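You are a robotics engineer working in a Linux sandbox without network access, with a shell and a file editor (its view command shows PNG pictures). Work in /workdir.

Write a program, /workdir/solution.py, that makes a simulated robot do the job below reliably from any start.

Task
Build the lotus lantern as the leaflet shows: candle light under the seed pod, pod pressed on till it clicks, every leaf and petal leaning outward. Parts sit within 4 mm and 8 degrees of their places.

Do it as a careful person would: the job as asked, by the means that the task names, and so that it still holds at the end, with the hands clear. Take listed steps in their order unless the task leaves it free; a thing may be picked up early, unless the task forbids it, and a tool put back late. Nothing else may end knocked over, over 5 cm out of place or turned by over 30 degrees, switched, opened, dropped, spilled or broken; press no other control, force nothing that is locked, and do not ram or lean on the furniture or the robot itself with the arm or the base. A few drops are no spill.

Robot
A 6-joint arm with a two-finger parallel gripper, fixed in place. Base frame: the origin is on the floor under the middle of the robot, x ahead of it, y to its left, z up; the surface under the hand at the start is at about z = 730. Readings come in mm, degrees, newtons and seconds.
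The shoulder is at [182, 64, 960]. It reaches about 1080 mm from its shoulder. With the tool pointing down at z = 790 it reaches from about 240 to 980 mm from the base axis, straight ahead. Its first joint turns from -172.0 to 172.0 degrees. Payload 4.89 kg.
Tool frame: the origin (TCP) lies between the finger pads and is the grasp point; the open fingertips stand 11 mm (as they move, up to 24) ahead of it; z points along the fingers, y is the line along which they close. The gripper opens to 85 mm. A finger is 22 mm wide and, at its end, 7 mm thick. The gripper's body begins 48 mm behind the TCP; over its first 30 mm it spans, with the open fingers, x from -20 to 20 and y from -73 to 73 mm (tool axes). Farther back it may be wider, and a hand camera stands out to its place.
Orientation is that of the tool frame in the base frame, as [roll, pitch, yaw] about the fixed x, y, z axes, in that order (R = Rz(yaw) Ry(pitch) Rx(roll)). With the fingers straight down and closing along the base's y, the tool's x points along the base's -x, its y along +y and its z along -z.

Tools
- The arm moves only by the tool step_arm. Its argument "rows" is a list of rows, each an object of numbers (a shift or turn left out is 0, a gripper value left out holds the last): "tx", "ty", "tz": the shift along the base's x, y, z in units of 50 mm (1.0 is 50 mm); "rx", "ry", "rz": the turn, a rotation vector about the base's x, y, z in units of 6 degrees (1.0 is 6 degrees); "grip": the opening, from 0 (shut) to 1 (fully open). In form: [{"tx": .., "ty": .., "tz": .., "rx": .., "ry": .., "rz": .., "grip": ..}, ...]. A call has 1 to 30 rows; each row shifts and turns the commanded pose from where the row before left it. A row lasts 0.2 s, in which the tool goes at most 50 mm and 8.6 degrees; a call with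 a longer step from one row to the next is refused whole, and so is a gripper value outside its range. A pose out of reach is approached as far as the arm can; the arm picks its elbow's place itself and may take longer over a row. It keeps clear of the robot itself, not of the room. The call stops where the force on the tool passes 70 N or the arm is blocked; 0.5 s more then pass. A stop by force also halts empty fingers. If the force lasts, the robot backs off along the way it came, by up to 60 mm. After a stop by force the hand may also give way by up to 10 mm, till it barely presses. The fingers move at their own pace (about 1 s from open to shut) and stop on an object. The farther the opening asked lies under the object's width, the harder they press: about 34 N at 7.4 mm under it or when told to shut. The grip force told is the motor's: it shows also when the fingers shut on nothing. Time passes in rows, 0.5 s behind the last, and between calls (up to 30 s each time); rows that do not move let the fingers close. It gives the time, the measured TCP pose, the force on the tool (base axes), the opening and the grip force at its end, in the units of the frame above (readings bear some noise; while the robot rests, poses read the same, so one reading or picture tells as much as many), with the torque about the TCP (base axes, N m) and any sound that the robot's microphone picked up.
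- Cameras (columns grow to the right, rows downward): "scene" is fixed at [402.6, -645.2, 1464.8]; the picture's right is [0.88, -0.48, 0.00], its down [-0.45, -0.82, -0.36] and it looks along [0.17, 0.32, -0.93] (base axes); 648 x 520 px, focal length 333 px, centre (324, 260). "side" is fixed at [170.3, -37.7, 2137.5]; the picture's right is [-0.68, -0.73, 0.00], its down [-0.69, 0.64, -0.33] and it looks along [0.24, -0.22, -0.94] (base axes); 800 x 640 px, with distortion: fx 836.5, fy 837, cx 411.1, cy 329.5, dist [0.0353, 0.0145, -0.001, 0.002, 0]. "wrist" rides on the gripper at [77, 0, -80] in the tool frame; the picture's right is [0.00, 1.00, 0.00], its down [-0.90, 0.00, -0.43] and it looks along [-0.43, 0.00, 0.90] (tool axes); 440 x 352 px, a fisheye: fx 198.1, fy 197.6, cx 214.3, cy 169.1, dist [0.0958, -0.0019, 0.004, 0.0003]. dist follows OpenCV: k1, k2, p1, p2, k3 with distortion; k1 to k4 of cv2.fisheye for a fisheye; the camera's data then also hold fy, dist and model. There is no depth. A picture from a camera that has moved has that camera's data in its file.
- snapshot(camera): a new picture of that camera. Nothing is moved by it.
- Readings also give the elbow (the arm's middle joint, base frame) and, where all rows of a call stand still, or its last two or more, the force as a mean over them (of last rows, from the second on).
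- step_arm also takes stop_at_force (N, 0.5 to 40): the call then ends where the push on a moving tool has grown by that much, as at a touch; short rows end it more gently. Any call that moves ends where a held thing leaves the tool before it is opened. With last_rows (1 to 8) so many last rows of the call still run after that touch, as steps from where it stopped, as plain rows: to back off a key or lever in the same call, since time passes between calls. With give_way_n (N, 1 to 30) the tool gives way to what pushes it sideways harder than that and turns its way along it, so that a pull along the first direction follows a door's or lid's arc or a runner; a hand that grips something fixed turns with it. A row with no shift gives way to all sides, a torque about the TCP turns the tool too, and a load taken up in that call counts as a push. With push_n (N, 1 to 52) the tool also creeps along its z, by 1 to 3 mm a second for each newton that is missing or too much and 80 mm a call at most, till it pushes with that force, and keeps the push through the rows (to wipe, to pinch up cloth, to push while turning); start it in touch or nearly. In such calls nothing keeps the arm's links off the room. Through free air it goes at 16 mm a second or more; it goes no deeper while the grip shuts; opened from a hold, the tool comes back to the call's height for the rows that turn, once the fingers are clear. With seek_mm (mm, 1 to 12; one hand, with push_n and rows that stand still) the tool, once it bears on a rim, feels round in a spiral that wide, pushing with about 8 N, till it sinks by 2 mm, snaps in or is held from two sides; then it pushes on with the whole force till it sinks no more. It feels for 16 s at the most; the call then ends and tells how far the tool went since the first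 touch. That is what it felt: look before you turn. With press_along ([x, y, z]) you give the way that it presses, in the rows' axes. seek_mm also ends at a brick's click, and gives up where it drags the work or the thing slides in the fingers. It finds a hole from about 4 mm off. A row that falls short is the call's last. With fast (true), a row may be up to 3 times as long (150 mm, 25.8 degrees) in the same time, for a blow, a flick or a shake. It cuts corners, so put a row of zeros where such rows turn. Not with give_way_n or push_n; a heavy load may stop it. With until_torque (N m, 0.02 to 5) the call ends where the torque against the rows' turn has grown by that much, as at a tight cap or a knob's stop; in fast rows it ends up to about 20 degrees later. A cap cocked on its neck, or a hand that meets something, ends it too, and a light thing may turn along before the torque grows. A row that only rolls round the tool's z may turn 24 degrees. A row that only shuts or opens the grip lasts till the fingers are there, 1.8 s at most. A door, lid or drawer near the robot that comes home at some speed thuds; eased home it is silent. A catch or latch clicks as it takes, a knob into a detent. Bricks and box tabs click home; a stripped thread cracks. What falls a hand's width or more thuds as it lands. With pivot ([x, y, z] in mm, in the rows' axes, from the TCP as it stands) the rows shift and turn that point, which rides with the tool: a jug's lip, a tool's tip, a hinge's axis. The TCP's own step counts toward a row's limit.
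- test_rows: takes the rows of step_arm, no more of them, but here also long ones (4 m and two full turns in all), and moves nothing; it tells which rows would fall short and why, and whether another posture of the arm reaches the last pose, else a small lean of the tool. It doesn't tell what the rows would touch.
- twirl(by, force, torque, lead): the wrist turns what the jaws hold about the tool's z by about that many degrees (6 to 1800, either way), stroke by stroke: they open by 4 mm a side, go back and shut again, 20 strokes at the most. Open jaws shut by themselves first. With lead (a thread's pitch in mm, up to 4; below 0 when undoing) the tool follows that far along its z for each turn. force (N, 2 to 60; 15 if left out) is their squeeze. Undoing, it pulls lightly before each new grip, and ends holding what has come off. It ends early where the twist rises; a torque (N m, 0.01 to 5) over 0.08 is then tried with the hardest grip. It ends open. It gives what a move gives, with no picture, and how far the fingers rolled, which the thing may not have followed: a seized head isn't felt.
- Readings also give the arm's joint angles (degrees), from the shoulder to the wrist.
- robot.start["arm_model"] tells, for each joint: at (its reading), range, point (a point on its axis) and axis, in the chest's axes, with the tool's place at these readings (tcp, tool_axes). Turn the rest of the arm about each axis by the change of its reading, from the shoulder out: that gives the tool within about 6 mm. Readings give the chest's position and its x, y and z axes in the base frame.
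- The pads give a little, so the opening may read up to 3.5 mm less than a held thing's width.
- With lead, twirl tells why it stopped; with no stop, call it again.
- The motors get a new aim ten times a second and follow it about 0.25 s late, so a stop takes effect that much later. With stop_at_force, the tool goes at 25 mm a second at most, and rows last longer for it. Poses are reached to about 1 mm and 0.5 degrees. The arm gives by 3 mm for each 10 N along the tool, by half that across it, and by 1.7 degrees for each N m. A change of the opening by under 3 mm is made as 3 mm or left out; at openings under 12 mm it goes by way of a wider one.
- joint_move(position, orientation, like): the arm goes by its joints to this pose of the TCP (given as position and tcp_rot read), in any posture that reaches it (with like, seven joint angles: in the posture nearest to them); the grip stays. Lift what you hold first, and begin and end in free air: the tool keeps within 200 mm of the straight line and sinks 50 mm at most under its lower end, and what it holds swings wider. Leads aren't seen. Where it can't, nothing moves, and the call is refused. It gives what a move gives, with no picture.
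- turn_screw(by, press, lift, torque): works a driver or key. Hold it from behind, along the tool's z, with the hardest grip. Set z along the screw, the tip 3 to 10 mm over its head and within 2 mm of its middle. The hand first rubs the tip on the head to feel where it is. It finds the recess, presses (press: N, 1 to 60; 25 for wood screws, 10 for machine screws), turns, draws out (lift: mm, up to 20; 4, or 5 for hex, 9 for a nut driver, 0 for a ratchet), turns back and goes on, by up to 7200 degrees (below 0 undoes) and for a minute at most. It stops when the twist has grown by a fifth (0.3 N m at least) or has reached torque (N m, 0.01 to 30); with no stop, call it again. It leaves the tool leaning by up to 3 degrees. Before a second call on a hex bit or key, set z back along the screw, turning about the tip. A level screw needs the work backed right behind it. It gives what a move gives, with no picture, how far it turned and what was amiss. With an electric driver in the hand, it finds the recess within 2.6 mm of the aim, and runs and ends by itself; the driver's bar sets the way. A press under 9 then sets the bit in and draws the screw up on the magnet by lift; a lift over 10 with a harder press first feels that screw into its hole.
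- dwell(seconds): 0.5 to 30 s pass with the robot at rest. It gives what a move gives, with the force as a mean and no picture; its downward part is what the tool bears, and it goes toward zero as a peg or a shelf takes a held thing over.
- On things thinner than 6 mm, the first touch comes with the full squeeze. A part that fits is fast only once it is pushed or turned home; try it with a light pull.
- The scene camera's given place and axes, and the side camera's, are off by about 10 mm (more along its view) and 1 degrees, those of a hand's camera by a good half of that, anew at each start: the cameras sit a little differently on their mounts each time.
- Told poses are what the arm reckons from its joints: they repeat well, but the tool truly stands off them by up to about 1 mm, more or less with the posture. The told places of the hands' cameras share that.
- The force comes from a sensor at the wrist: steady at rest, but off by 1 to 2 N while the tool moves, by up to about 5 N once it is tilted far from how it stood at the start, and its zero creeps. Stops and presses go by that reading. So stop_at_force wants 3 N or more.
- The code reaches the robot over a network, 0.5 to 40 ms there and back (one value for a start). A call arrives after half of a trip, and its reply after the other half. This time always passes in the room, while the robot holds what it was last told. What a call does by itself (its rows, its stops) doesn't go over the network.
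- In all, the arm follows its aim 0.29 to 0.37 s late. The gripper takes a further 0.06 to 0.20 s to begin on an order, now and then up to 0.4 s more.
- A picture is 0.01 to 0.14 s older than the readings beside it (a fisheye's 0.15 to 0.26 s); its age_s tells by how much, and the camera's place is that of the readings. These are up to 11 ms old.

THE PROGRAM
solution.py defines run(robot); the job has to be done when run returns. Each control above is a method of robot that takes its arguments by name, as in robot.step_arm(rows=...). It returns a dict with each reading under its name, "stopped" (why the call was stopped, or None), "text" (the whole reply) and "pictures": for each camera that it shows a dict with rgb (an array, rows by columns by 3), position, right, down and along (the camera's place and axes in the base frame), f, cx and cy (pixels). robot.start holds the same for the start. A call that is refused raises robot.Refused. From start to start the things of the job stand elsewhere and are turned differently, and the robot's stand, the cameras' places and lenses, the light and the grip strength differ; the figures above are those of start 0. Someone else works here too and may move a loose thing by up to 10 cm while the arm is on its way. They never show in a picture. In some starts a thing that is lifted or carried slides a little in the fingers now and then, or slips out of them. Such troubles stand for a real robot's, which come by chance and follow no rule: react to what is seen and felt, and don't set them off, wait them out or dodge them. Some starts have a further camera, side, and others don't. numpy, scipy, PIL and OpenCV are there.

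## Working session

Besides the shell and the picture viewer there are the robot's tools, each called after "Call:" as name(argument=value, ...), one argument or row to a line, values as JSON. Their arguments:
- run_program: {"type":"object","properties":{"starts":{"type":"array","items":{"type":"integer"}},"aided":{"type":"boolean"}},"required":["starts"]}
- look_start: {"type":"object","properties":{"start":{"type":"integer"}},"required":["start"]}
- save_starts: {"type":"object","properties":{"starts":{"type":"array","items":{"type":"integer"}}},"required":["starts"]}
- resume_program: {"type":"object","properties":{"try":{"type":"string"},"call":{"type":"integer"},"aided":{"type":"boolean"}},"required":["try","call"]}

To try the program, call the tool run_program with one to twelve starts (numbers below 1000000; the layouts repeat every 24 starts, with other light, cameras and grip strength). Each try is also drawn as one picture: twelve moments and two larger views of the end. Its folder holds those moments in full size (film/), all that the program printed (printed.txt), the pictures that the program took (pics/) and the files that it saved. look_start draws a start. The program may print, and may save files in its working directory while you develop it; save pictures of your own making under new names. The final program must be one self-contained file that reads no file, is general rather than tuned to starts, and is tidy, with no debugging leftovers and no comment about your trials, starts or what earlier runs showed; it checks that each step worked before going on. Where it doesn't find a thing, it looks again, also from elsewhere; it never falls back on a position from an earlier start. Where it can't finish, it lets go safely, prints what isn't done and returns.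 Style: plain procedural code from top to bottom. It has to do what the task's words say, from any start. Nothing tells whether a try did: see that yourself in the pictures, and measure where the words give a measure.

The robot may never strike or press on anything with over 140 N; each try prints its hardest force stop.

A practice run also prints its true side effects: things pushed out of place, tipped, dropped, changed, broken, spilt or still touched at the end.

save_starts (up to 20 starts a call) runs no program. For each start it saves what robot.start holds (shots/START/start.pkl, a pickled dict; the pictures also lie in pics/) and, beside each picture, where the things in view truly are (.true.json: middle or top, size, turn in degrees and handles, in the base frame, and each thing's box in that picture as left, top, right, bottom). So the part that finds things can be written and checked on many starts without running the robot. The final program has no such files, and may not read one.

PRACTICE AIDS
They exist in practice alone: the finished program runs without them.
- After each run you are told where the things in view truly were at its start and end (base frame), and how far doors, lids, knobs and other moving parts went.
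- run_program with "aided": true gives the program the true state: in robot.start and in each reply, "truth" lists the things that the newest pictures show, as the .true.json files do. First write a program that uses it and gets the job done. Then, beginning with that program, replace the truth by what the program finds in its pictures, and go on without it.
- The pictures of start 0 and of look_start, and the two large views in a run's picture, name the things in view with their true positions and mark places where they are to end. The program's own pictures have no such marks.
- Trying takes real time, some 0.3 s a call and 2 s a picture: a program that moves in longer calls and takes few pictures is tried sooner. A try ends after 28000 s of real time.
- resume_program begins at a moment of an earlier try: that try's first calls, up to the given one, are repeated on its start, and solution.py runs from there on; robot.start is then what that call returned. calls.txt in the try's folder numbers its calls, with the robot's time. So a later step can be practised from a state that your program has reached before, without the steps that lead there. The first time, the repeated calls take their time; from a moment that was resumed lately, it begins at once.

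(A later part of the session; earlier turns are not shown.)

```bash
cd /workdir && cat src/f_plan.py
```

```text
# ---------------------------------------------------------------- keeping clear

CAMERA_BALLS = np.array([(82.0, 0.0, -92.0), (50.0, 0.0, -105.0)])
ROOM = 4.0  # the least angle to keep from a joint's limit
TIGHT = 0.8  # the least room for the fingers
MOST_LEAN = 78.0  # of the hand, from straight down


def hand_gap(tool, width, cloud):
    """How near the hand comes to the points; its upper parts are taken as a little larger than they are."""
    points = (cloud - tool[:3, 3]) @ tool[:3, :3]
    points = points[(points[:, 2] < finger_tip(width) + 15) & (np.abs(points[:, 1]) < 90)]
    least = min(np.linalg.norm(points - ball, axis=1).min(initial=49) - 34 for ball in CAMERA_BALLS)
    across, flat = np.abs(points[:, 0]), np.c_[np.abs(points[:, 1]), points[:, 2]]
    for (half, outline), extra in zip(hand_pieces(width), (0, 0, 1.5, 0, 3)):
        near = (across < half + 15) & (np.abs(flat - outline.mean(0)) < np.ptp(outline, axis=0) / 2 + 18).all(1)
        if near.any():
            normals = unit(np.roll(outline, -1, 0) - outline)[:, ::-1] * (-1, 1)
            beside = (flat[near] @ normals.T - (outline * normals).sum(1)).max(1)
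            least = min(least, np.maximum(beside, across[near] - half).min() - extra)
    return least


def finger_ends(tools, widths):
    """Points on the ends of both fingers, for each tool pose with its opening."""
    spots = grid([-11, 0, 11], [0, 7.5], [0]) + np.stack([0 * widths, widths / 2, finger_tip(widths)], -1)[..., None, :]
    return apply_all(tools, np.concatenate([spots, spots * (1, -1, 1)], -2))


def body_height(tools):
    """How high the hand's body and camera are above the bench."""
    body = np.vstack([grid([-38, 38], [-42, 42], [-63]), grid([-14, 14], [-65, 65], [-28])])
    return np.minimum(apply_all(tools, body)[..., 2].min(-1), apply_all(tools, CAMERA_BALLS)[..., 2].min(-1) - 32) - TABLE


def arm_room(job, tools):
    """The arm's room at tool poses: to its joints' limits in degrees, or to the bench and tall things in mm."""
    _, room, bends = posture(tools)
    links = np.concatenate([bends, apply_all(tools, np.array([(0.0, 0.0, -170.0)]))], -2)
    spots = np.concatenate([links[..., 1:, :] + share * (links[..., :-1, :] - links[..., 1:, :]) for share in (0, .2, .5)], -2)
    away = np.minimum(job["tall"].query(spots, distance_upper_bound=110)[0], spots[..., 2] - TABLE - 25)
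    return np.minimum(room, away.min(-1) - 68)


def fixed_things(job):
    return job["fixtures"] + [thing("base", job["base"])]


def everything(job, but=None):
    return fixed_things(job) + [part for part in job["parts"] if part is not but]


def note_tall_things(job):
    """What the arm has to pass over or round. The other kit's place, beyond its stand, counts as taken."""
    clouds = [each["cloud"][::5] for each in everything(job)]
    for stand in job["fixtures"][2:3]:
        side = np.sign(apply(inverse(job["bench"]), stand["centre"])[1])
        clouds.append(apply(stand["pose"], block((-200, 80, 0), (200, 400, 240), 20.0) * (1, side, 1)))
    cloud = np.vstack(clouds)
    job["tall"] = cKDTree(cloud[cloud[:, 2] > TABLE + 25])


def cloud_near(things, point, reach):
    cloud = np.vstack([each["cloud"] for each in things] + [np.zeros((0, 3))])
    away = np.linalg.norm(cloud - point, axis=1)
    return cloud[(away < reach) & ((away < 110) | (cloud[:, 2] > TABLE + 20))]


def lantern(job, places):
    """Parts as they sit in the lantern, for (kind, number) of their places."""
    return [thing(kind, job["base"] @ seat(kind, number) @ turn(y=SAG * (kind in RINGS)), seat=number)
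            for kind, number in places]


def covered(part, around):
    """Whether the part would meet another one if it were lifted."""
    tree = cKDTree(part["cloud"][:, :2])
    for other in around:
        if other["kind"] in COUNTS:
            away, nearest = tree.query(other["cloud"][:, :2], distance_upper_bound=2.0)
            close = np.isfinite(away)
            if np.sum(other["cloud"][close, 2] > part["cloud"][nearest[close], 2] + 1) > max(4, 0.5 * close.sum()):
                return True
    return False


# ---------------------------------------------------------------- choosing a grip

def grip_family(point, width, flaw, rolls, skews, offsets, depths):
    """Ways to close on a part at a point: tool poses in the part's frame, the width there, and how poor each is."""
    tilt, side, roll, skew, offset, depth = grid(np.arange(-172, 181, 8), [0, 180], rolls, skews, offsets, depths).T
    naught, axes = np.zeros(len(tilt)), np.eye(6)
    ahead = finger_tip(width) - depth - np.abs(np.sin(np.radians(roll))) * width / 2
    tools = (shift(*point) @ motions(np.outer(180 - tilt, axes[4])) @ motions(np.outer(roll, axes[3]))
             @ motions(np.c_[offset, naught, -ahead, naught, naught, side + skew]))
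    hold = np.clip(10 - np.abs(offset), 2.5, depth)
    poor = flaw + 6 / hold + 1 / depth + 0.05 * np.abs(offset) + (roll ** 2 + skew ** 2) * width / 8000 + 0.4 * (side > 0)
    return tools, naught + width, poor


def possible_grips(kind):
    """Grips that are good for fitting a part (petals: rim to rim, where they are widest), and all that will carry it."""
    point, width = SHAPES[kind]["grip"], SHAPES[kind]["width"]
    if kind in RINGS:
        families = [grip_family(point, width, 0, [0, -7, 7], [0], [0, -2, 2, -4, 4, -5.5, 5.5, -7, 7], [2.5, 3.3, 4.2, 5.5, 7]),
                    grip_family(point, width, 0.5, np.arange(-24, 25, 8), [0, -18, 18], [0, -7, 7, -14, 14], [1.2, 2.5, 5])]
        families += [grip_family(z * UP, 2 * TAB[1], 0.5, np.arange(-30, 31, 15), [0], [0], [2.5, 4, 6]) for z in (1, 7, 13)]
    else:
        families = [grip_family(point, width, 0, [0], [0], [0, -5, 5], [6, 10, 15])]
    return {"fit": families[0], "carry": [np.concatenate(each) for each in zip(*families)]}


def grip_costs(job, tools, widths, obstacles):
    """How awkward tool poses are for the arm; infinite where they can't be taken or the fingers' ends have no room."""
    costs, widths = np.full(tools.shape[:-2], np.inf), np.broadcast_to(widths, tools.shape[:-2])
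    lean = np.degrees(np.arccos(np.clip(-tools[..., 2, 2], -1, 1)))
    fit = lean < MOST_LEAN
    fit[fit] = (finger_ends(tools[fit], widths[fit])[..., 2].min(-1) > TABLE) & (body_height(tools[fit]) > 4)
    for spare, rise in ((1, 0), (2, 5), (2, 11)):
        ends = finger_ends(tools[fit], widths[fit] + spare) + rise * UP
        fit[fit] = np.isinf(obstacles.query(ends, distance_upper_bound=1.7)[0]).all(-1)
    room = arm_room(job, tools[fit])
    costs[fit] = np.where(room > ROOM, (lean[fit] / 45) ** 3 + 1.5 * ramp(room, 20, ROOM), np.inf)
    return costs


def way_off(tool):
    """The way up that keeps a part in the middle between the open fingers."""
    return unit(UP - tool[2, 1] * tool[:3, 1])


def hand_room(tool, width, own, around):
    """The room for the hand to come, close on a part and lift it (or the reverse), and the best opening for that."""
    room = 5.0
    for rise in (0, 15, 35, 60):
        room = min(room, hand_gap(shift(z=rise) @ tool, width, around))
        if room < TIGHT:
            return room, None
    openings = width + np.array([3.5, 6.0, 10.0, 15.0])
    rooms = [min(hand_gap(tool, opening, around) + 1.2, 1.2 * hand_gap(tool, opening, own)) for opening in openings]
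    opening, room = openings[np.argmax(rooms)], min(room, max(rooms))
    for rise in (12, 35):
        lifted = shift(*rise * way_off(tool)) @ tool
        room = min(room, hand_gap(lifted, opening, around) + 1.2, 1.2 * hand_gap(lifted, opening, own))
    return room, opening


def crowding(room):
    return np.where(room < TIGHT, np.inf, 5 * ramp(room, 5, TIGHT) ** 3)


def apart(tools, tool):
    """About how far the hand's parts lie from each other in two poses."""
    return np.linalg.norm((tools - tool)[..., :3, :] * (40, 40, 40, 1), axis=(-1, -2))


def tried_before(job, poses):
    """Extra costs for poses like those aimed at before without getting a part into the lantern."""
    return sum(3.5 * ramp(apart(poses, tried), 60, 10) for tried in job["tried"])


def choose_grip(job, part, purpose, goals, around):
    """The best way to take a part that also lets it be set down at one of the goal poses, or None."""
    kind, poses = part["kind"], part["pose"][None]
    if not len(goals) or covered(part, around):
        return None
    if kind not in RINGS:
        spins = np.arange(0, 180, 15) if abs(poses[0, 2, 2]) > 0.95 else [heading(poses[0, 2])]
        poses = level_poses(poses[0], [0], [0], spins)
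    downward = (GRIPS[kind][purpose][0][:, :3, 2] @ -goals[:, 2, :3].T).max(1) > np.cos(np.radians(MOST_LEAN))
    grips, widths, poor = (each[downward] for each in GRIPS[kind][purpose])
    takes = poses[:, None] @ grips
    take_costs = grip_costs(job, takes, widths, tree_near(around, part["centre"], 100)) + poor
    usable = np.argsort(take_costs.min(0))[:min(1000, np.isfinite(take_costs).any(0).sum())]
    if not len(usable):
        return None
    grips, widths, tools = grips[usable], widths[usable], (takes[:, usable], goals[:, None] @ grips[usable])
    costs = (take_costs[:, usable] + tried_before(job, tools[0]),
             grip_costs(job, tools[1], widths, tree_near(around, goals[0, :3, 3], 230)))
    # The room at both ends is worked out only for the grips that still look best; it also tells about their neighbours.
    extras, openings, clouds = [np.zeros_like(cost) for cost in costs], ({}, {}), {}
    while len(openings[0]) + len(openings[1]) < 700:
        sums = costs[0] + extras[0], costs[1] + extras[1]
        totals = sums[0].min(0) + sums[1].min(0)
        grip = totals.argmin()
        if np.isinf(totals[grip]):
            break
        ends = [(each[:, grip].argmin(), grip) for each in sums]
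        if ends[0] in openings[0] and ends[1] in openings[1]:
            return {"tool": tools[0][ends[0]], "width": widths[grip], "opening": openings[0][ends[0]],
                    "held": inverse(grips[grip]), "purpose": purpose, "cost": sums[0][ends[0]]}
        end = int(ends[0] in openings[0])
        row, tool = ends[end][0], tools[end][ends[end]]
        if (end, row) not in clouds:
            own = apply((poses, goals)[end][row], SHAPES[kind]["cloud"])
            clouds[end, row] = own, cloud_near(around, tool[:3, 3], 210)
        room, openings[end][ends[end]] = hand_room(tool, widths[grip], *clouds[end, row])
        similar = crowding(max(room, -1.2) + 0.3 * (apart(tools[end][row], tool) + np.abs(widths - widths[grip])))
        similar[[other for at, other in openings[end] if at == row and other != grip]] = 0
        extras[end][row] = np.maximum(extras[end][row], similar)
    return None


def choose_goal(job, goals, extras=0.0):
    """The goal pose at which the part in the hand is best set down, with the opening to let it go, or None."""
    kind, held = job["load"]
    tools, around, best = goals @ inverse(held), everything(job), (np.inf, None)
    room = arm_room(job, tools)
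    costs = extras + np.where((room > ROOM - 2) & (body_height(tools) > 0), 1.5 * ramp(room, 20, ROOM), np.inf)
    costs += np.linalg.norm(goals[:, :3, 3] - job["tool"][:3, 3], axis=1) / 150
    costs += np.abs(posture(tools)[0][:, 5] - posture(job["tool"])[0][5]) / 400
    for number in np.argsort(costs):
        if costs[number] < best[0]:
            clouds = apply(goals[number], SHAPES[kind]["cloud"]), cloud_near(around, tools[number, :3, 3], 210)
            room, opening = hand_room(tools[number], job["width"], *clouds)
            if costs[number] + crowding(room + 1.2) < best[0]:
                best = costs[number] + crowding(room + 1.2), (number, opening or job["width"] + 3.5)
    return best[1]


def bare_places(job, part, count):
    """Free spots on the bench near a part, well within reach and away from the lantern and the other kit."""
    cells = job["bare"].data[::3]
    cells = cells[job["bare"].query_ball_point(cells, 70, return_length=True) > 170]
    others = cKDTree(np.vstack([each["cloud"][::3, :2] for each in everything(job, part)]))
    room, reach = others.query(cells[:, :2])[0], np.linalg.norm(cells[:, :2] - AXIS[:2], axis=1)
    costs = np.linalg.norm(cells - part["centre"], axis=1)
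    costs += 12 * np.maximum(90 - room, 0) + 6 * np.maximum(np.abs(reach - 590) - 150, 0)
    costs[(room < 60) | (np.linalg.norm(cells - job["base"][:3, 3], axis=1) < 230)] = np.inf
    costs[job["fixtures"][2]["tree"].query(cells, distance_upper_bound=130)[0] < 130] = np.inf
    places = []
    while len(places) < count and np.isfinite(costs).any():
        places.append(np.r_[cells[costs.argmin(), :2], TABLE])
        costs[np.linalg.norm(cells - places[-1], axis=1) < 80] = np.inf
    return places


def resting_poses(kind, places, attitude):
    """Poses in which a part touches the bench at the places, turned every way."""
    shape = SHAPES[kind]
    lowest = apply(attitude, shape["cloud"])[:, 2].min()
    attitude = shift(*-apply(attitude, shape["centre"])[:2], -lowest) @ attitude
    return np.reshape([level_poses(shift(*place), [0], [0], np.arange(0, 360, 30)) for place in places], (-1, 4, 4)) @ attitude


def handy_poses(job, part):
    """Ways to lay a part down on the bare bench, the best first: each has poses, and how unhandy they are for the next grip.

    A petal that lies overturned can't be laid right side up at once; it is stood up so that it tips over the right way.
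    """
    kind, shape = part["kind"], SHAPES[part["kind"]]
    if kind not in RINGS:
        attitudes = [(shape["rest"], [0]), (turn(y=88), [-45])]
    elif part["pose"][2, :3] @ shape["rest"][2, :3] > 0.2:
        attitudes = [(shape["rest"], [12, 38])]
    else:
        attitudes = [(turn(y=tip) @ shape["rest"], []) for tip in (0, -35, 35, -52, 52, -66, 66)]
        attitudes.append((shape["overturned"], [60, 75]))
    places, ways = bare_places(job, part, 4), []
    for attitude, tilts in attitudes:
        poses = resting_poses(kind, places, attitude)
        extras = 5 * ramp(apart(poses, part["pose"]), 100, 30)
        for side, tilt in enumerate(tilts):
            grip = shift(*shape["grip"]) @ turn(y=180 - tilt) @ turn(z=180 * side) @ shift(z=-18)
            extras += 3 * (arm_room(job, poses @ grip) < ROOM + 1)
        ways.append((poses, extras))
    return ways


def choose_carry(job, part, around):
    """The best way to take a part and lay it down handier, or None."""
    for goals, _ in handy_poses(job, part):
        plan = choose_grip(job, part, "carry", goals, around)
        if plan:
            return plan
    return None


# ---------------------------------------------------------------- pushing a petal free

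def push_courses(job, part, obstacles):
    """How a lying petal goes when it is pushed at its edge: the point touched, and its motions after each 5 mm."""
    shape, pose, courses = SHAPES[part["kind"]], part["pose"], []
    outline = np.vstack([shape["rim"][0] - 3.5 * shape["rim"][2], shape["rib"][0][::2], grid([0], [-4, 4], [0, 6, 12, 18])])
    outline = apply(pose, outline) + 3 * UP
    outline, middle = outline[obstacles.query(outline)[0] > 3.2], apply(pose, 0.7 * shape["centre"])
    points, _, outward = np.hstack([shape["rim"][:, 3::4], shape["tab"][:, [1, 4, 7, 10, 13]] * (-1, 1, 1)])
    points, outward = np.vstack([points, shape["rim"][0, -1]]), np.vstack([outward, shape["rib"][1, -1]])
    for point, out in zip(apply(pose, points), outward @ pose[:3, :3].T):
        for slant in (0, -22, 22):
            way = apply(turn(z=slant), unit(-out * (1, 1, 0)))
            spin = np.cross(point - middle, way)[2] / 28 ** 2
            step = 5 * np.r_[way, 0, 0, np.degrees(spin)] / np.linalg.norm(way + spin * np.cross(UP, point - middle))
            course = [np.eye(4)]
            for count in range(1, 13):
                course.append(nudge(course[-1], middle, step))
                moved = apply(course[-1], outline)
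                if obstacles.query(moved, distance_upper_bound=3)[0].min() < 2.4 or job["table"].find_simplex(moved[:, :2]).min() < 0:
                    break
                if count in (2, 4, 7, 12):
                    courses.append((point, np.array(course)))
    return courses


def grip_trouble(job, kind, pose, obstacles):
    """How hard a part would be to take in a pose: low where many good grips are open."""
    grips, widths, poor = (each[::37] for each in GRIPS[kind]["carry"])
    costs, place = grip_costs(job, pose @ grips, widths + 4, obstacles) + poor, apply(pose, SHAPES[kind]["centre"])
    return (2 * ramp(obstacles.query(place)[0], 65, 20) + 6 * ramp(job["fixtures"][2]["tree"].query(place)[0], 130, 60)
            + 6 * ramp(np.linalg.norm(place - AXIS), 850, 1150) - np.log(np.exp(-costs).sum() + 1e-3))


def fingertip_poses():
    """Poses of the shut hand, leaning and turned every way, that put the lowest part of its fingertips at the origin."""
    lean, toward, spin = grid([3, 16, 28, 38, 46, 54, 62], np.arange(0, 360, 20), np.arange(0, 360, 45)).T
    axes = np.eye(6)
    tools = motions(np.outer(toward, axes[5])) @ motions(np.outer(180 + lean, axes[4])) @ motions(np.outer(spin, axes[5]))
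    ends = finger_ends(tools, np.zeros(len(tools)))
    lowest = ends[..., 2].min(1, keepdims=True)
    weights = np.exp((lowest - ends[..., 2]) / 3)
    tools[:, :3, 3] = -np.c_[np.einsum("nk,nki->ni", weights, ends[..., :2]) / weights.sum(1, keepdims=True), lowest]
    return tools


def push_start(job, part, point, path, obstacles, cloud):
    """The best pose of the shut hand for pushing a part at a point along a path of shifts, and its cost."""
    depths = np.unique(np.minimum([3.0, 6.0, 12.0], point[2] - TABLE - 0.8))
    back, best = -unit(path[1]), (np.inf, None)
    if depths[0] < 1.2:
        return best
    tools = np.vstack([shift(*point - depth * UP) @ FINGERTIP_POSES for depth in depths])
    costs = sum(grip_costs(job, shift(*stop + 12 * back) @ tools, 0.0, obstacles) for stop in path[[0, -1]])
    costs += np.repeat(5 / depths, len(FINGERTIP_POSES)) + 0.5 * np.abs(tools[:, 2, 0] * tools[:, 2, 1])
    for number in np.argsort(costs)[:min(25, np.isfinite(costs).sum())]:
        starts = (shift(*away * back) @ tools[number] for away in range(5, 40, 3))
        tool = next((start for start in starts if hand_gap(start, 0.0, part["cloud"]) > 2.5), None)
        if tool is not None and arm_room(job, tool) > ROOM - 2 and all(hand_gap(shift(*stop) @ tool, 0.0, cloud) > 1.2 for stop in path):
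            if all(hand_room(shift(*stop) @ tool, 0.0, cloud[:0], cloud)[1] for stop in path[[0, -1]]):
                return costs[number], tool
    return best


def choose_push(job, part, around):
    """The best way to push a lying petal so that it gets easier to take, or None."""
    kind = part["kind"]
    if kind not in RINGS or part["pose"][2, 2] > 0.95:
        return None
    obstacles, cloud = tree_near(around, part["centre"], 180), cloud_near(around, part["centre"], 260)
    courses = push_courses(job, part, obstacles)
    ends = [course[-1] @ part["pose"] for _, course in courses]
    troubles = [grip_trouble(job, kind, end, obstacles) + tried_before(job, end) for end in ends]
    present, best = grip_trouble(job, kind, part["pose"], obstacles), (np.inf, None)
    for number in np.argsort(troubles)[:40]:
        if troubles[number] > min(present + 1, best[0] - 3):
            break
        point, course = courses[number]
        path = apply_all(course, point[None])[:, 0] - point
        cost, tool = push_start(job, part, point, path, obstacles, cloud)
        if troubles[number] + cost < best[0]:
            path = path + 3 * unit(path[1])
            best = troubles[number] + cost, {"purpose": "push", "tool": tool, "opening": 0.0, "path": path, "end": ends[number]}
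    return best[1]


FINGERTIP_POSES = fingertip_poses()
GRIPS = {kind: possible_grips(kind) for kind in COUNTS}
```

```bash
cd /workdir && cat src/h_work.py
```

```text
# ---------------------------------------------------------------- handling parts

HOVER = 55.0
GUARD = 7.0  # a push that ends a careful move
# Where to try, in turn, when a part doesn't go in: outward and sideways, in steps.
SEARCH = np.array([(0, 0), (1, 0), (-1, 0), (0, 1), (0, -1), (2, 0), (-2, 0), (1, 1), (-1, -1), (1, -1), (-1, 1)])


def holding(job):
    return job["width"] > 4


def lower(job, goal, slow):
    """Moves to the goal, carefully for the last stretch. Tells whether it got there."""
    way = (job["aim"] - goal)[:3, 3]
    if np.linalg.norm(way) > slow and not move(job, shift(*slow * unit(way)) @ goal, 14):
        return False
    return move(job, goal, 2.5, stop_at_force=GUARD) or np.linalg.norm((job["tool"] - goal)[:3, 3]) < 2.5


def let_go(job, opening):
    """Opens the fingers and draws them away from the part."""
    set_grip(job, opening)
    job["load"], way = None, way_off(job["aim"])
    clear = shift(*20 * way) @ job["aim"]
    send(job, line(job["aim"], clear, 5) + line(clear, shift(*(HOVER - 20) * way) @ clear, 14), rest=2)


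def approach(job, part, plan):
    """Brings the hand over a part and looks once more. Gives the tool's pose at the part, or None if that has gone."""
    way = UP if plan["purpose"] == "push" else way_off(plan["tool"])
    if not travel(job, shift(*HOVER * way) @ plan["tool"], plan["opening"]):
        return None
    seen = second_look(job, [look(job)], part, prior=np.diag([1.5, 1.5, 30, 30, 30, 1]))
    if seen["quality"] < 0.3:
        return plan["tool"] if seen["shown"] < 0.3 else None
    return shift(*seen["centre"] - part["centre"]) @ plan["tool"]


def push(job, tool, path):
    """Sets the shut fingertips down beside a part, just clear of what is under them, and moves them along a path."""
    move(job, shift(z=14) @ tool, 14, rest=3)
    zero = job["force"]
    for height in (11, 8, 5.5, 3.5, 2, 1, 0):
        move(job, shift(z=height) @ tool, rest=2)
        load = job["force"][2] - zero[2]
        if load > 1.5:
            height += load / 3
            break
    if height < 4:
        send(job, [shift(*stop + height * UP) @ tool for stop in path], stop_at_force=GUARD - 2)
        move(job, shift(*path[-2] - path[-1]) @ job["aim"])
    move(job, shift(z=HOVER) @ job["aim"], 10, rest=2)


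def take(job, part, plan, tool):
    """Picks a part up. Tells whether the hand holds it well enough for the purpose."""
    fitting = plan["purpose"] == "fit"
    if lower(job, tool, 16):
        set_grip(job, 0)
        if abs(job["width"] - plan["width"]) < (3.5 if fitting else 0.25 * plan["width"]):
            job["load"] = part["kind"], inverse(job["tool"]) @ tool @ plan["held"]
            if move(job, shift(z=18) @ tool, 3, stop_at_force=GUARD + 3) and move(job, shift(z=HOVER) @ tool, 14, rest=2):
                if holding(job) and (see_load(job, look(job)) > 0.4 or not fitting):
                    job["parts"] = [other for other in job["parts"] if other is not part]
                    note_tall_things(job)
                    return True
            if holding(job):
                lower(job, shift(z=2) @ tool, 40)
    let_go(job, plan["opening"])
    return False


def put_down(job, part):
    """Lays the held part on a free spot of the bench, or else back where it was."""
    kind, held = job["load"]
    goal, opening = part["pose"], job["width"] + 10
    for goals, extras in handy_poses(job, part):
        choice = choose_goal(job, goals, extras)
        if choice:
            goal, opening = goals[choice[0]], choice[1]
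            break
    if travel(job, shift(z=HOVER) @ goal @ inverse(held)):
        known = see_load(job, look(job), 0.15) > 0.4
        cloud = SHAPES[kind]["cloud"]
        lowest = np.vstack([apply(job["aim"] @ job["load"][1], cloud), finger_ends(job["aim"], np.array(job["width"]))])[:, 2].min()
        lower(job, shift(z=apply(goal, cloud)[:, 2].min() + 1.5 - lowest) @ job["aim"], 10 if known else 35)
    if holding(job):
        job["parts"].append(thing(kind, job["tool"] @ job["load"][1]))
        note_tall_things(job)
    let_go(job, opening)


def seat_poses(job, kind):
    """The free places for a kind of part in the lantern: their numbers and poses."""
    free = [(number, spin) for number in free_seats(job, kind) for spin in ([0] if kind in RINGS else range(0, 360, 30))]
    return [number for number, _ in free], np.array([job["base"] @ seat(kind, number) @ turn(z=spin) for number, spin in free])


def held_back(job, way, zero):
    """Whether something holds the part back when the hand takes it a little that way."""
    start = job["aim"]
    for step in np.arange(1.0, 4.6, 0.7):
        move(job, shift(*step * way) @ start, rest=2)
        if (zero - job["force"]) @ way > 1.2:
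            return move(job, start)
    move(job, start)
    return False


def press_home(job, kind, home):
    """Feels the held part down into its place, step by step. Tells whether it is all the way in."""
    depth = DEPTHS[kind]
    move(job, shift(z=depth + 2.5) @ home, 4, rest=3)
    zero, height, aside = job["force"], depth + 2.0, np.zeros(2)
    while True:
        left, force = job["tool"][2, 3] - home[2, 3], job["force"] - zero
        clicked = kind == "pod" and ("snap" in job["text"] or "click" in job["text"])
        at_mouth, on_the_way, at_bottom = (7, 30, 30) if kind == "pod" else (3, 12, 5)
        if clicked or force[2] > (at_mouth if left > depth - 4 else on_the_way if left > 1.5 else at_bottom):
            break
        if left < -7 or height < -25 or not holding(job):
            return False
        height -= 2.6 if 4 < left < depth - 4 and force[2] < 4 else 1.3
        aside += 0.08 * np.clip(force[:2], -6, 6) * (np.abs(force[:2]) > 1.5)
        move(job, shift(*aside, height) @ home, rest=2)
    move(job, shift(z=max(force[2] - 2, 0) / 3.5) @ job["aim"])
    if clicked or left > 3.5 or kind == "candle":
        return clicked or left < 3.5
    return held_back(job, UP if kind == "pod" else 0.5 * UP + (job["tool"] @ job["load"][1])[:3, 1], zero)


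def insert(job, goal):
    """Brings the held part to its place, looking before each try. Tells whether it is home."""
    kind, place = job["load"][0], inverse(job["base"]) @ goal

    def tool_at(height, x=0.0, y=0.0):
        return shift(z=height) @ job["base"] @ place @ shift(x, y) @ inverse(job["load"][1])

    for _ in range(3):
        if not travel(job, tool_at(HOVER)):
            return False
        view = look(job)
        if see_load(job, view, 0.22) < 0.3:
            return False
        if track_base(job, [view]):
            break
        if not find_base_again(job):
            return False
    for x, y in SEARCH * (2.2 if kind in RINGS else 1.2):
        over = tool_at(DEPTHS[kind] + 7)
        if arm_room(job, over) < 0 or not move(job, over, 10, rest=2):
            return False
        view = look(job)
        see_load(job, view, 0.36 if kind == "white" else 0.15)
        track_base(job, [view])
        if press_home(job, kind, tool_at(0, x, y)):
            return True
        if not holding(job):
            return False
        move(job, shift(z=over[2, 3] - job["aim"][2, 3]) @ job["aim"], 4)
    return False


def fit_load(job, part):
    """Puts the held part in a free place of the lantern, or else back on the bench. Tells whether it is in."""
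    kind = part["kind"]
    numbers, goals = seat_poses(job, kind)
    # The places in line with the arm are the hardest to get at, so they are filled first.
    choice = choose_goal(job, goals, 2 - 2 * (goals[:, :3, 0] @ unit((job["base"][:3, 3] - AXIS) * (1, 1, 0))) ** 4)
    if choice and insert(job, goals[choice[0]]):
        let_go(job, choice[1])
        job["parts"] += lantern(job, [(kind, numbers[choice[0]])])
        note_tall_things(job)
        return True
    if choice:
        move(job, shift(z=40) @ job["aim"], 8)
    if holding(job):
        put_down(job, part)
    job["load"] = None
    return False


def check_lantern(job):
    """Looks the lantern over; parts that are seen not to be in their places count as loose. Tells whether all are right."""
    middle = job["base"][:3, 3] + 60 * UP
    views = look_around(job, middle, 5, 0.6, 230)
    if not track_base(job, views):
        find_base_again(job)
    parts, right = loose_parts(job), True
    for part in job["parts"]:
        if "seat" in part:
            seen = second_look(job, views, part, prior=np.diag([2, 2, 2, 1.5, 1.5, 1.5]))
            if seen["shown"] < 0.35 or (seen["quality"] > 0.3 and sits_right(job, seen, part["seat"])):
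                parts.append(part)
            else:
                parts, right = parts + [seen] * (seen["quality"] > 0.3), False
    job["parts"] = parts
    if not right:
        update_parts(job, views, middle, (240, 240))
    return right


# ---------------------------------------------------------------- the job

EASY = 6.0  # the most that a grip may cost to be taken without more ado


def in_the_way(job, part):
    """Whether a loose part lies where the finished lantern would cover it or keep the hand from it."""
    if "in the way" not in part:
        away = np.linalg.norm(part["cloud"][:, :2] - job["base"][:2, 3], axis=1).min()
        part["in the way"] = away < 135
        if 135 <= away < 230:
            finished = lantern(job, [(kind, number) for kind in RINGS for number in range(COUNTS[kind])])
            plan = choose_carry(job, part, fixed_things(job) + finished)
            part["in the way"] = not plan or plan["cost"] > 5
    return part["in the way"]


def choose_hold(job, part, its_turn):
    """The way to take a part: to fit it straight away if that goes well enough, else to lay it ready. None if neither goes."""
    around = everything(job, part)
    fit = choose_grip(job, part, "fit", seat_poses(job, part["kind"])[1], around) if its_turn else None
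    if fit and fit["cost"] < EASY:
        return fit
    carry = choose_carry(job, part, around)
    return fit if fit and (not carry or fit["cost"] < carry["cost"] + 4) else carry


def next_task(job, kind):
    """The part to handle next and the plan for it, or None: first what is in the way, then the step's own parts.

    Where none of them is easy to take, their neighbours are cleared away, then a push is tried, and last a poor grip.
    """
    loose = sorted(loose_parts(job), key=lambda part: np.linalg.norm(part["centre"] - job["focus"]))
    clutter = [part for part in loose if kind in RINGS and in_the_way(job, part)]
    for group in (clutter, [part for part in loose if part["kind"] == kind]):
        neighbours = [other for other in loose if all(other is not part for part in group)
                      and any(part["tree"].query(other["cloud"][::5], distance_upper_bound=30)[0].min() < 30 for part in group)]
        poor = []
        for part in group + neighbours:
            its_turn = part["kind"] == kind and (group is not clutter or all(other is part for other in clutter))
            plan = choose_hold(job, part, its_turn)
            if plan and plan["cost"] < EASY + 2 * (plan["purpose"] == "fit"):
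                return part, plan
            poor += [(part, plan)] * bool(plan)
        for part in group + neighbours if job["pushes"] < 3 or not poor else []:
            plan = choose_push(job, part, everything(job, part))
            if plan:
                return part, plan
        if poor:
            return min(poor, key=lambda task: task[1]["cost"])
    return None


def do_task(job, part, plan):
    """Carries a plan out; unless the part went into the lantern, looks where it ended."""
    centre, pushing = SHAPES[part["kind"]]["centre"], plan["purpose"] == "push"
    job["pushes"] = (job["pushes"] + 1) * pushing
    tool, place = approach(job, part, plan), part["centre"]
    if tool is not None and pushing:
        push(job, tool, plan["path"])
        place = apply(plan["end"], centre)
    elif tool is not None and take(job, part, plan, tool):
        if plan["purpose"] == "carry":
            put_down(job, part)
        elif fit_load(job, part):
            return
        place = apply(job["tool"] @ plan["held"], centre)
        place[2] = TABLE + (60 if np.linalg.norm(place[:2] - job["base"][:2, 3]) < 120 else 10)
    job["tried"].append(plan["end" if pushing else "tool"])
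    inspect(job, place)


def build(job):
    """Works through the leaflet's steps, checking the lantern after each. Tells whether it is finished."""
    checked, surveys, expected = [], 0, sum(COUNTS.values())
    for _ in range(200):
        steps = [kind for kind in COUNTS if free_seats(job, kind) or kind not in checked]
        if not steps:
            return True
        if not free_seats(job, steps[0]):
            checked += steps[:1] * check_lantern(job)
            continue
        task = next_task(job, steps[0]) if len(job["parts"]) >= expected else None
        if task is None:
            surveys += 1
            if surveys > 9:
                break
            survey(job, 60 * (surveys % 3))
        expected = len(job["parts"])
        if task and job["fresh"] and np.linalg.norm(task[0]["centre"] - job["focus"]) < 60:
            job["fresh"] = False
            do_task(job, *task)
        elif task:
            inspect(job, task[0]["centre"])
    return False


def run(robot):
    job = {"robot": robot, "load": None, "fixtures": [], "parts": [], "tried": [], "pushes": 0, "fresh": False,
           "floor": HIGH_FLOOR, "tall": cKDTree(np.zeros((1, 3)))}
    take_reading(job, robot.start)
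    job["aim"], job["focus"] = job["tool"], job["tool"][:3, 3]
    job["eye"] = inverse(job["tool"]) @ make_view(robot.start["pictures"]["wrist"])["pose"]
    if not get_bearings(job):
        print("Not done: the lantern's base wasn't found.")
    elif build(job):
        print("The lantern is built.")
    else:
        missing = [f"{len(free_seats(job, kind))} {kind}" for kind in COUNTS if free_seats(job, kind)]
        print("Not done. Parts still to be fitted:", ", ".join(missing))
```

```bash
cd /workdir && cat src/g_look.py src/d_vision.py
```

```text
# ---------------------------------------------------------------- getting about

HAND_BALLS = np.vstack([grid([0], [-47, -24, 0, 24, 47], [8, -14], [16]), grid([0], [-56, -20, 20, 56], [-40, -70], [24]),
                        (0, 0, -115, 56), np.r_[CAMERA_BALLS[0], 34]])
AIR = 14.0  # the least room for moves through the air
LOW_FLOOR, HIGH_FLOOR = TABLE + 48, TABLE + 112  # the hand keeps above these: when it knows the bench, and when not


def air_room(job, tools):
    """How far the hand and its load stay from everything at these tool poses."""
    balls = HAND_BALLS
    if job["load"]:
        cloud = apply(job["load"][1], SHAPES[job["load"][0]]["cloud"][::25])
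        balls = np.vstack([balls, np.c_[cloud, np.full(len(cloud), 4.0)]])
    centres = apply_all(tools, balls[:, :3])
    away = np.minimum(job["tall"].query(centres, distance_upper_bound=75)[0], centres[..., 2] - job["floor"])
    return (away - balls[:, 3]).min(-1)


def raised(pose, level):
    """The pose lifted to a level, and drawn toward the middle of the arm's range where it has to be."""
    pose = shift(z=max(level - pose[2, 3], 0)) @ pose
    outward = (posture(pose)[2][-1] - AXIS) * (1, 1, 0)
    for _ in range(12):
        if posture(pose)[1] < 1:
            pose = shift(*8 * np.sign(550 - np.linalg.norm(outward)) * unit(outward)) @ pose
    return pose


def route(job, goal):
    """A low and clear way to the goal: up, across and down. A load is kept over the bench and beside the lantern."""
    start, best = job["aim"], (np.inf, None)
    for rise in range(0, 361, 30):
        ends = [raised(pose, min(start[2, 3], goal[2, 3]) + rise) for pose in (start, goal)]
        for bow in (0, 0.2, -0.2, 0.45, -0.45):
            if rise + 100 * abs(bow) >= best[0]:
                break
            tools = sweep(*ends, bow)
            cost = rise + 100 * abs(bow) + 100 * max(AIR - air_room(job, tools).min(), 0)
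            cost += 300 * max(1 - arm_room(job, tools).min(), 0)
            if job["load"]:
                cost += 20 * np.sum(np.linalg.norm(tools[:, :2, 3] - job["base"][:2, 3], axis=1) < 140)
                cost += 60 * np.sum(job["table"].find_simplex(tools[:, :2, 3]) < 0)
            best = min(best, (cost, tools), key=lambda each: each[0])
    tools = best[1]
    up, down = line(start, tools[0], 40), line(tools[-1], goal, 35)
    return up * (not np.allclose(start, tools[0])) + list(tools[1:]) + down * (not np.allclose(goal, tools[-1]))


def travel(job, goal, opening=None):
    return send(job, route(job, goal), opening, rest=2)


# ---------------------------------------------------------------- looking

def look(job):
    """A wrist picture. The arm rests in free air for it, so its reading also corrects the reckoned aim."""
    aim, tool = job["aim"], job["tool"]
    job["aim"] = nudge(aim, aim[:3, 3], 0.4 * np.r_[(tool - aim)[:3, 3], turn_between(aim, tool)])
    view = make_view(job["robot"].snapshot(camera="wrist")["pictures"]["wrist"])
    view.update(tool=tool, width=job["width"])
    mount(job, view)
    return read_colours(job, view) if "wood" in job else view


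def viewing_pose(job, point, direction, distance, facing):
    """A free pose from which the wrist camera sees a point from about that direction and distance."""
    spin, down, aside, farther, swerve = grid(np.arange(0, 360, 20), [2, 14, 24], [-22, 0, 22], [1, 1.15, 1.4, 1.7, 2.2],
                                              [0, 0.3, -0.3, 0.7, 1.2]).T
    toward = unit(unit(direction) + np.outer(swerve, unit((AXIS - point) * (1, 1, 0))))
    level = motions(np.outer(spin + (facing or heading(job["aim"][:3, 0])), np.eye(6)[5])) @ turn(x=180)
    sight = unit(np.c_[-np.tan(np.radians(down)), np.tan(np.radians(aside)), np.ones(len(spin))])
    sight = np.einsum("nij,nj->ni", level[:, :3, :3], sight)
    lean = np.degrees(np.arccos(np.clip(-(sight * toward).sum(1), -1, 1)))
    steps = np.c_[point + toward * distance * farther[:, None], unit(np.cross(toward, sight)) * lean[:, None]]
    tools = motions(steps) @ level @ shift(*-job["eye"][:3, 3])
    angles, room, _ = posture(tools)
    costs = 6 * np.abs(swerve) + 6 * farther + (lean / 30) ** 2 + 99 * (room < ROOM + 3)
    if facing is None:
        costs += np.abs(angles[:, 5] - posture(job["aim"])[0][5]) / 70 + np.hypot(down - 14, aside) / 60
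    else:
        costs += np.minimum(spin, 360 - spin) / 25 + np.hypot(down - 14, aside) / 15
    order = np.argsort(costs)
    for chunk in np.split(order, [20, 100, 400, 1200]):
        free = (arm_room(job, tools[chunk]) > ROOM + 3) & (air_room(job, tools[chunk]) > AIR)
        if free.any():
            return tools[chunk[free.argmax()]]
    return job["aim"]


def look_at(job, point, direction, distance, facing=None):
    travel(job, viewing_pose(job, point, direction, distance, facing), None if job["load"] else 85)
    return look(job)


def look_around(job, point, count, slant, distance):
    """Pictures of a point from several sides."""
    sides = apply(turn(z=heading((job["aim"] @ job["eye"])[:3, 3] - point)), circle(slant, 1, count))
    return [look_at(job, point, side, distance) for side in sides]


def find_base(job):
    """Finds the base and fits the wrist camera's mounting to it. Gives the far and the near pictures, or None."""
    told = job["eye"]
    first = [make_view(picture) for name, picture in job["robot"].start["pictures"].items() if name != "side"]
    for place in 2 * spot_base(first, job["tool"][:3, 3], 900, 3):
        facing, job["eye"] = heading(AXIS - place), told
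        far = [look_at(job, place, apply(turn(z=facing), (0.25, 0, 1)), 435, facing)]
        place = spot_base(far, place, 240, 1)[0]
        for side in (-150, 150):
            far.append(look_at(job, place + apply(turn(z=facing), (0, side, 0)), apply(turn(z=facing), (0.25, 0, 1)), 435, facing))
        near = [look_at(job, place + 45 * UP, apply(turn(z=facing), (x, y, 1)), 205, facing + spin - 15)
                for spin, x, y in ((-120, 0, 0), (-40, 0, 0.4), (0, 0.45, 0), (40, 0, -0.4), (120, 0, 0))]
        if calibrate(job, near, first_base(job, near, place)) > 0.4:
            measure_wood(job, near)
            return [[read_colours(job, mount(job, view)) for view in views] for views in (far, near)]
    return None


def look_over_bench(job, stagger=0.0):
    """Pictures of the whole work place, from above anything that may stand there."""
    job["floor"], bench = HIGH_FLOOR, job["bench"]
    rows = (-200, (-330, -110, 110, 330)), (-30, (360, 180, -180, -360)), (130, (-330, -110, 110, 330))
    views = [look_at(job, apply(bench, (x - stagger, y - stagger, 0)), UP - 0.25 * bench[:3, 0], 300, heading(-bench[:3, 0]))
             for x, ys in rows for y in ys]
    job["floor"] = LOW_FLOOR
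    return views


def get_bearings(job):
    """Finds the base, the leaflets, the racks and the parts. Tells whether the base is there."""
    found = find_base(job)
    if not found:
        return False
    far, near = found
    find_bench(job, far)
    note_tall_things(job)
    views = near + look_over_bench(job)
    calibrate(job, [view for view in far + views if unit((view["pose"] - job["base"])[:3, 3])[2] > 0.68])
    for view in far + views:
        mount(job, view)
    find_fixtures(job, far + views)
    find_table(job, far + views)
    update_parts(job, views, apply(job["bench"], (-30, -40, 0)), (370, 500))
    return True


def loose_parts(job):
    return [part for part in job["parts"] if "seat" not in part]


def second_look(job, views, part, **options):
    """The part as fitted to new pictures, with its merit there and the share of it that nothing hides."""
    shape = SHAPES[part["kind"]]
    others = tree_near(everything(job, part), part["centre"], 130)
    pose, quality = refine(job, views, part["kind"], part["pose"], others, **options)
    shown = np.mean([unhidden(view, apply(part["pose"], shape["hulls"][0][::5]), others) for view in views])
    merit = quality + likeness(views, shape, pose[None])[0] - oddness(shape, pose[None])[0]
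    return thing(part["kind"], pose, quality=quality, merit=merit, shown=shown)


def free_seats(job, kind):
    taken = [part.get("seat") for part in job["parts"] if part["kind"] == kind]
    return [number for number in range(COUNTS[kind]) if number not in taken]


def sits_right(job, part, number):
    """Whether a part is within the allowed distance and angle of a place in the lantern."""
    off = inverse(job["base"] @ seat(part["kind"], number)) @ part["pose"]
    outward = part["kind"] not in RINGS or off[0, 0] > 0.9
    return outward and np.linalg.norm(apply(off, 12 * UP) - 12 * UP) < 3.8 and off[2, 2] > np.cos(np.radians(7.8))


def update_parts(job, views, middle, half):
    """Brings the list of parts up to date for a rectangle about a place on the bench."""
    sure, doubted = [], []
    for part in job["parts"]:
        offset = np.abs((part["centre"] - middle) @ job["bench"][:3, :2])
        if "seat" in part or (offset > np.subtract(half, 45)).any():
            sure.append(part)
            continue
        near, aside = best_views(views, part["centre"], 6), offset.max() > 20
        seen = second_look(job, near, part)
        if seen["merit"] > SURE - 0.1:
            (sure if seen["merit"] > (SURE if aside else SURE + 0.25) else doubted).append(seen)
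        elif seen["shown"] < 0.5 or (aside and likeness(near, SHAPES[part["kind"]], part["pose"][None])[0] > 0.1):
            doubted.append(part)
    parts = find_parts(job, views, sure, middle, half, SURE)
    for part in doubted:
        same = [other["centre"] for other in parts if other["kind"] == part["kind"]]
        if len(same) < COUNTS[part["kind"]] and all(np.linalg.norm(part["centre"] - centre) > 25 for centre in same):
            parts.append(part)
    job["parts"] = find_parts(job, views, parts, middle, half, LIKELY)
    for part in loose_parts(job):
        for number in free_seats(job, part["kind"]):
            if part["kind"] != "pod" and sits_right(job, part, number):
                part["seat"] = number
    set_base(job, job["base"])


def inspect(job, point):
    update_parts(job, look_around(job, point, 3, 0.42, 180), point, (160, 160))
    job["focus"], job["fresh"] = point, True


def survey(job, stagger):
    update_parts(job, look_over_bench(job, stagger), apply(job["bench"], (-40, -60, 0)), (460, 620))
    if len(job["parts"]) < sum(COUNTS.values()):
        middle = job["base"][:3, 3] + 50 * UP
        update_parts(job, look_around(job, middle, 5, 0.7, 230), middle, (200, 200))


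def set_base(job, base):
    """Notes the base's pose; the parts that sit in it go with it."""
    seated = [(part["kind"], part["seat"]) for part in job["parts"] if "seat" in part]
    job["base"] = base if base[:3, 0] @ job["base"][:3, 0] > 0 else base @ turn(z=180)
    job["parts"] = loose_parts(job) + lantern(job, seated)
    note_tall_things(job)


def track_base(job, views):
    """Fits the base's place and turn to the socket rims that still show. Tells whether it is seen there."""
    base, held, moved = job["base"], np.diag([1, 1, 999, 999, 999, 2.0]), np.zeros(6)
    load = [thing(job["load"][0], job["tool"] @ job["load"][1])] if job["load"] else []
    others = tree_near(job["parts"] + load, base[:3, 3] + 80 * UP, 190)
    shown = np.concatenate([unhidden(view, apply(base, SOCKET_EDGES[0]), others) for view in views])
    for reach in (3.0, 2.0, 1.5, 1.5):
        points, rates, misses, weights = (np.concatenate(each) for each in zip(*[rim_edges(view, base, reach) for view in views]))
        step = solve(motion_rows(points, rates, base[:3, 3]), misses, weights * shown, 0.3 * reach, held, -held @ moved)
        base, moved = nudge(base, base[:3, 3], step), moved + step
    quality = np.sum(weights * shown * (np.abs(misses) < 0.7)) / max(shown.sum(), 30)
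    if quality > 0.3:
        set_base(job, base)
    return quality > 0.3


def find_base_again(job):
    views, base = look_around(job, job["base"][:3, 3] + 45 * UP, 3, 0.25, 240), job["base"]
    if track_base(job, views):
        return True
    for view in views:
        set_base(job, guess_base(view, base[:3, 3], 105))
        if track_base(job, views):
            return True
        set_base(job, base)
    return False


def see_load(job, view, margin=0.0):
    """Fits the held part's pose in the hand to a picture, if that beats the known pose by the margin. Gives the quality."""
    (kind, held), tool = job["load"], view["tool"]
    shape, known = SHAPES[kind], tool @ held
    others = tree_near(job["parts"], known[:3, 3], 130)
    prior = np.diag([1.2, 2, 1.2] + ([0.6, 0.3, 0.6] if kind in RINGS else [5, 2, 5])) @ np.kron(np.eye(2), tool[:3, :3].T)
    kept = refine(job, [view], kind, known, others, (1.5,), 8 * prior)[1]
    fits = [refine(job, [view], kind, known, others, prior=prior)]
    if fits[0][1] < 0.7:
        pivot = shift(*apply(held, shape["grip"]))
        steps = grid(np.arange(-9, 10, 3), [0], np.arange(-4, 9, 4), [-12, 0, 12], np.arange(-40, 41, 8), [-12, 0, 12])
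        poses = tool @ pivot @ motions(steps) @ inverse(pivot) @ held
        scores = likeness([view], shape, poses) - 0.002 * np.linalg.norm(steps * (3, 3, 5, 1, 1, 1), axis=1)
        fits += [refine(job, [view], kind, pose, others, (5.0, 4.0, 3.0, 2.0, 1.5, 1.5), 0.6 * prior)
                 for pose in poses[np.argsort(-scores)[:6]]]
    pose, quality = max(fits, key=lambda fit: fit[1] - 0.2 * np.tanh(gap(fit[0], known, shape["hulls"][-1]) / 8))
    if quality > 0.4 and (not margin or quality > kept + margin):
        job["load"] = kind, inverse(tool) @ pose
    return max(quality, kept)


# ---------------------------------------------------------------- pictures

def tones(rgb):
    """Logarithmic magenta-to-green, blue-to-red and brightness: light and colour casts only shift them."""
    mix = np.array([[1, -2, 1], [-1, 0, 1], [0, 1, 0]], np.float32)
    return np.log(rgb.astype(np.float32) + 10) @ mix.T


def ramp(values, low, high):
    return np.clip((values - low) / (high - low), 0, 1)


def mount(job, view):
    """Places a wrist picture by the tool's pose, and marks the pixels that the hand leaves clear."""
    view["pose"] = view["tool"] @ job["eye"]
    lit = cv2.blur(view["rgb"].max(2), (5, 5)) > 6
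    clear = cv2.erode(lit.astype(np.uint8), np.ones((9, 9)), borderValue=0)
    for piece in hand_pieces(view["width"]):
        for side in (1, -1):
            pixels = project(view, corners(piece) * (1, side, 1), job["eye"])
            cv2.fillConvexPoly(clear, cv2.convexHull(np.round(pixels).astype(np.int32)), 0)
    view["clear"] = cv2.erode(clear, np.ones((5, 5)))
    return view


def cross_lines(view, points, tangents, outward):
    """For points of an outline: their pixels, the way out across it, and its pixels per mm along x, y and z."""
    pixels = project(view, points + np.vstack([np.zeros(3), np.eye(3) * 0.1])[:, None])
    slopes = np.moveaxis(pixels[1:] - pixels[0], 0, -1) * 10
    along = unit(np.einsum("nij,nj->ni", slopes, tangents))
    normals = along[:, ::-1] * (1, -1)
    rates = np.einsum("ni,nij->nj", normals, slopes)
    sign = np.sign((rates * outward).sum(1))[:, None]
    return pixels[0], normals * sign, rates * sign


def profiles(view, pixels, normals, offsets):
    """The colours at offsets along each normal."""
    spots = (pixels[:, None] + normals[:, None] * offsets[..., None]).astype(np.float32)
    return cv2.remap(view["rgb"], spots, None, cv2.INTER_CUBIC).astype(np.float32)


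def peaks(scores, offsets):
    """Where each row of scores is highest, between the steps, and how high."""
    best = np.clip(scores.argmax(1), 1, len(offsets) - 2)
    before, top, after = (scores[np.arange(len(best)), best + k] for k in (-1, 0, 1))
    between = np.clip(0.5 * (after - before) / np.maximum(2 * top - before - after, 1e-6), -1, 1)
    return offsets[best] + between * (offsets[1] - offsets[0]), top * (top >= np.maximum(before, after))


def motion_rows(points, rates, centre):
    """How a small shift and a turn about the centre move outline points across the outline."""
    return np.c_[rates, np.radians(np.cross(points - centre, rates))]


def solve(rows, misses, weights, noise, held_rows, held_misses):
    """The step that best makes up for the misses; those far beyond the noise count for little."""
    step = np.zeros(rows.shape[1])
    for _ in range(4):
        trust = weights / (1 + ((misses - rows @ step) / noise) ** 2)
        step = np.linalg.solve((rows.T * trust) @ rows + held_rows.T @ held_rows,
                               (rows.T * trust) @ misses + held_rows.T @ held_misses)
    return step


def nudge(pose, centre, step):
    return shift(*step[:3]) @ about(centre, turn(*step[3:6])) @ pose


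# ---------------------------------------------------------------- the base

def top_view(view, image, middle, half, pitch):
    """The image laid on the level square about a point, and the places of its cells."""
    steps = np.arange(-half, half + 0.1, pitch)
    cells = (middle + grid(steps, steps, [0])).reshape(len(steps), len(steps), 3)
    return sample(image, project(view, cells)), cells


def spot_base(views, middle, half, count):
    """Likely places of the base: green discs of its size with plain bench around them."""
    radius = np.hypot(*np.mgrid[-30:31, -30:31]) * 4
    disc, band = radius < 86, (radius > 96) & (radius < 120)
    total = 0
    for view in views:
        rgb, cells = top_view(view, view["rgb"], np.r_[middle[:2], TABLE + 18], half, 4.0)
        tone, lit = tones(rgb), rgb.sum(2) > 45
        tone -= np.median(tone[lit & (np.linalg.norm(cells - middle, axis=2) < 600)], axis=0)
        green = lit & (tone[..., 1] - tone[..., 0] > 0.6) & (tone[..., 0] < -0.2)
        score = cv2.filter2D(green.astype(np.float32), -1, disc / disc.sum() - band / band.sum(), borderType=0)
        total = total + score * (2 if view["fisheye"] else 1)
    places = []
    for _ in range(count):
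        places.append(cells[np.unravel_index(total.argmax(), total.shape)] - 18 * UP)
        total[np.linalg.norm(cells - places[-1], axis=2) < 150] = -9
    return places


def goldness(rgb):
    return rgb[..., 0].astype(np.float32) - 0.5 * rgb[..., 2].astype(np.float32)


def guess_base(view, place, reach):
    """The pose near a place that lays the most socket rims on gold."""
    points, _, outward = SOCKET_EDGES
    gold = np.log(np.maximum(goldness(view["rgb"]), 0) + 25)
    gold = cv2.GaussianBlur(gold, (0, 0), 1.2) - cv2.GaussianBlur(gold, (0, 0), 5)
    pose = shift(*place)
    for span, pitch, angles in ((reach, 2.5, np.arange(0, 180, 3.0)), (2.1, 0.7, np.arange(-3, 3.1, 0.75))):
        steps = np.arange(-span, span + 0.1, pitch)
        offsets = grid(steps, steps, [0])
        scores = np.array([sample(gold, project(view, apply(pose @ turn(z=angle), (points - 1.4 * outward)[::3])
                                                + offsets[:, None])).mean(1) for angle in angles])
        angle, offset = np.unravel_index(scores.argmax(), scores.shape)
        pose = shift(*offsets[offset]) @ pose @ turn(z=angles[angle])
    return pose


def rim_edges(view, base, reach):
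    """The golden rims' edges in a picture: model points, their rates, how far off they are seen, and weights."""
    points, tangents, outward = SOCKET_EDGES
    points = apply(base, points)
    pixels, normals, rates = cross_lines(view, points, tangents @ base[:3, :3].T, outward @ base[:3, :3].T)
    offsets = np.arange(-reach - 0.5, reach + 0.6, 0.25)
    gold = goldness(profiles(view, pixels, normals, offsets))
    misses, strength = peaks(gold[:, :-4] - gold[:, 4:], offsets[2:-2])
    return points, rates, misses, ramp(strength, 6, 20) * sample(view["clear"], pixels)


def first_base(job, views, place):
    """Finds the base in each picture by itself, and takes the pose that most of them agree on."""
    guesses = [guess_base(view, place, 25) for view in views]
    doubled = np.exp(2j * np.radians([heading(guess[:3, 0]) for guess in guesses]))
    usual = doubled[np.abs(doubled[:, None] - doubled).sum(1).argmin()]
    middle = np.median([guess[:3, 3] for guess in guesses], axis=0)
    job["base"] = shift(*middle) @ turn(z=np.degrees(np.angle(usual)) / 2)
    return [guess if guess[:3, 0] @ job["base"][:3, 0] > 0 else guess @ turn(z=180) for guess in guesses]


def calibrate(job, views, guesses=()):
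    """Fits the base's pose and the wrist camera's mounting to the pictures. Tells how well they agree."""
    held, moved = np.diag([.01, .01, 2, 30, 30, .01, .2, .2, .2, 1, 1, 1]), np.zeros(12)
    for reach in (10.0,) * bool(guesses) + (2.5, 2.5, 2.5, 1.5, 1.5, 1.5):
        rows, misses, weights = [], [], []
        points = apply(job["base"], SOCKET_EDGES[0])
        for number, view in enumerate(views):
            seen, rates, miss, weight = rim_edges(view, guesses[number] if reach > 5 else job["base"], min(reach, 2.5))
            own = motion_rows(apply(inverse(view["pose"]), points), rates @ view["pose"][:3, :3], 0)
            rows.append(np.c_[motion_rows(points, rates, job["base"][:3, 3]), -own])
            misses.append(miss + ((seen - points) * rates).sum(1))
            weights.append(weight * (np.abs(seen - points).max() < 25))
        misses, weights = np.concatenate(misses), np.concatenate(weights)
        step = solve(np.vstack(rows), misses, weights, 0.3 * reach, held, -held @ moved)
        moved += step
        job["base"] = nudge(job["base"], job["base"][:3, 3], step)
        job["eye"] = job["eye"] @ shift(*step[6:9]) @ turn(*step[9:])
        for view in views:
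            view["pose"] = view["tool"] @ job["eye"]
    return np.mean(weights * (np.abs(misses) < 0.6))
```

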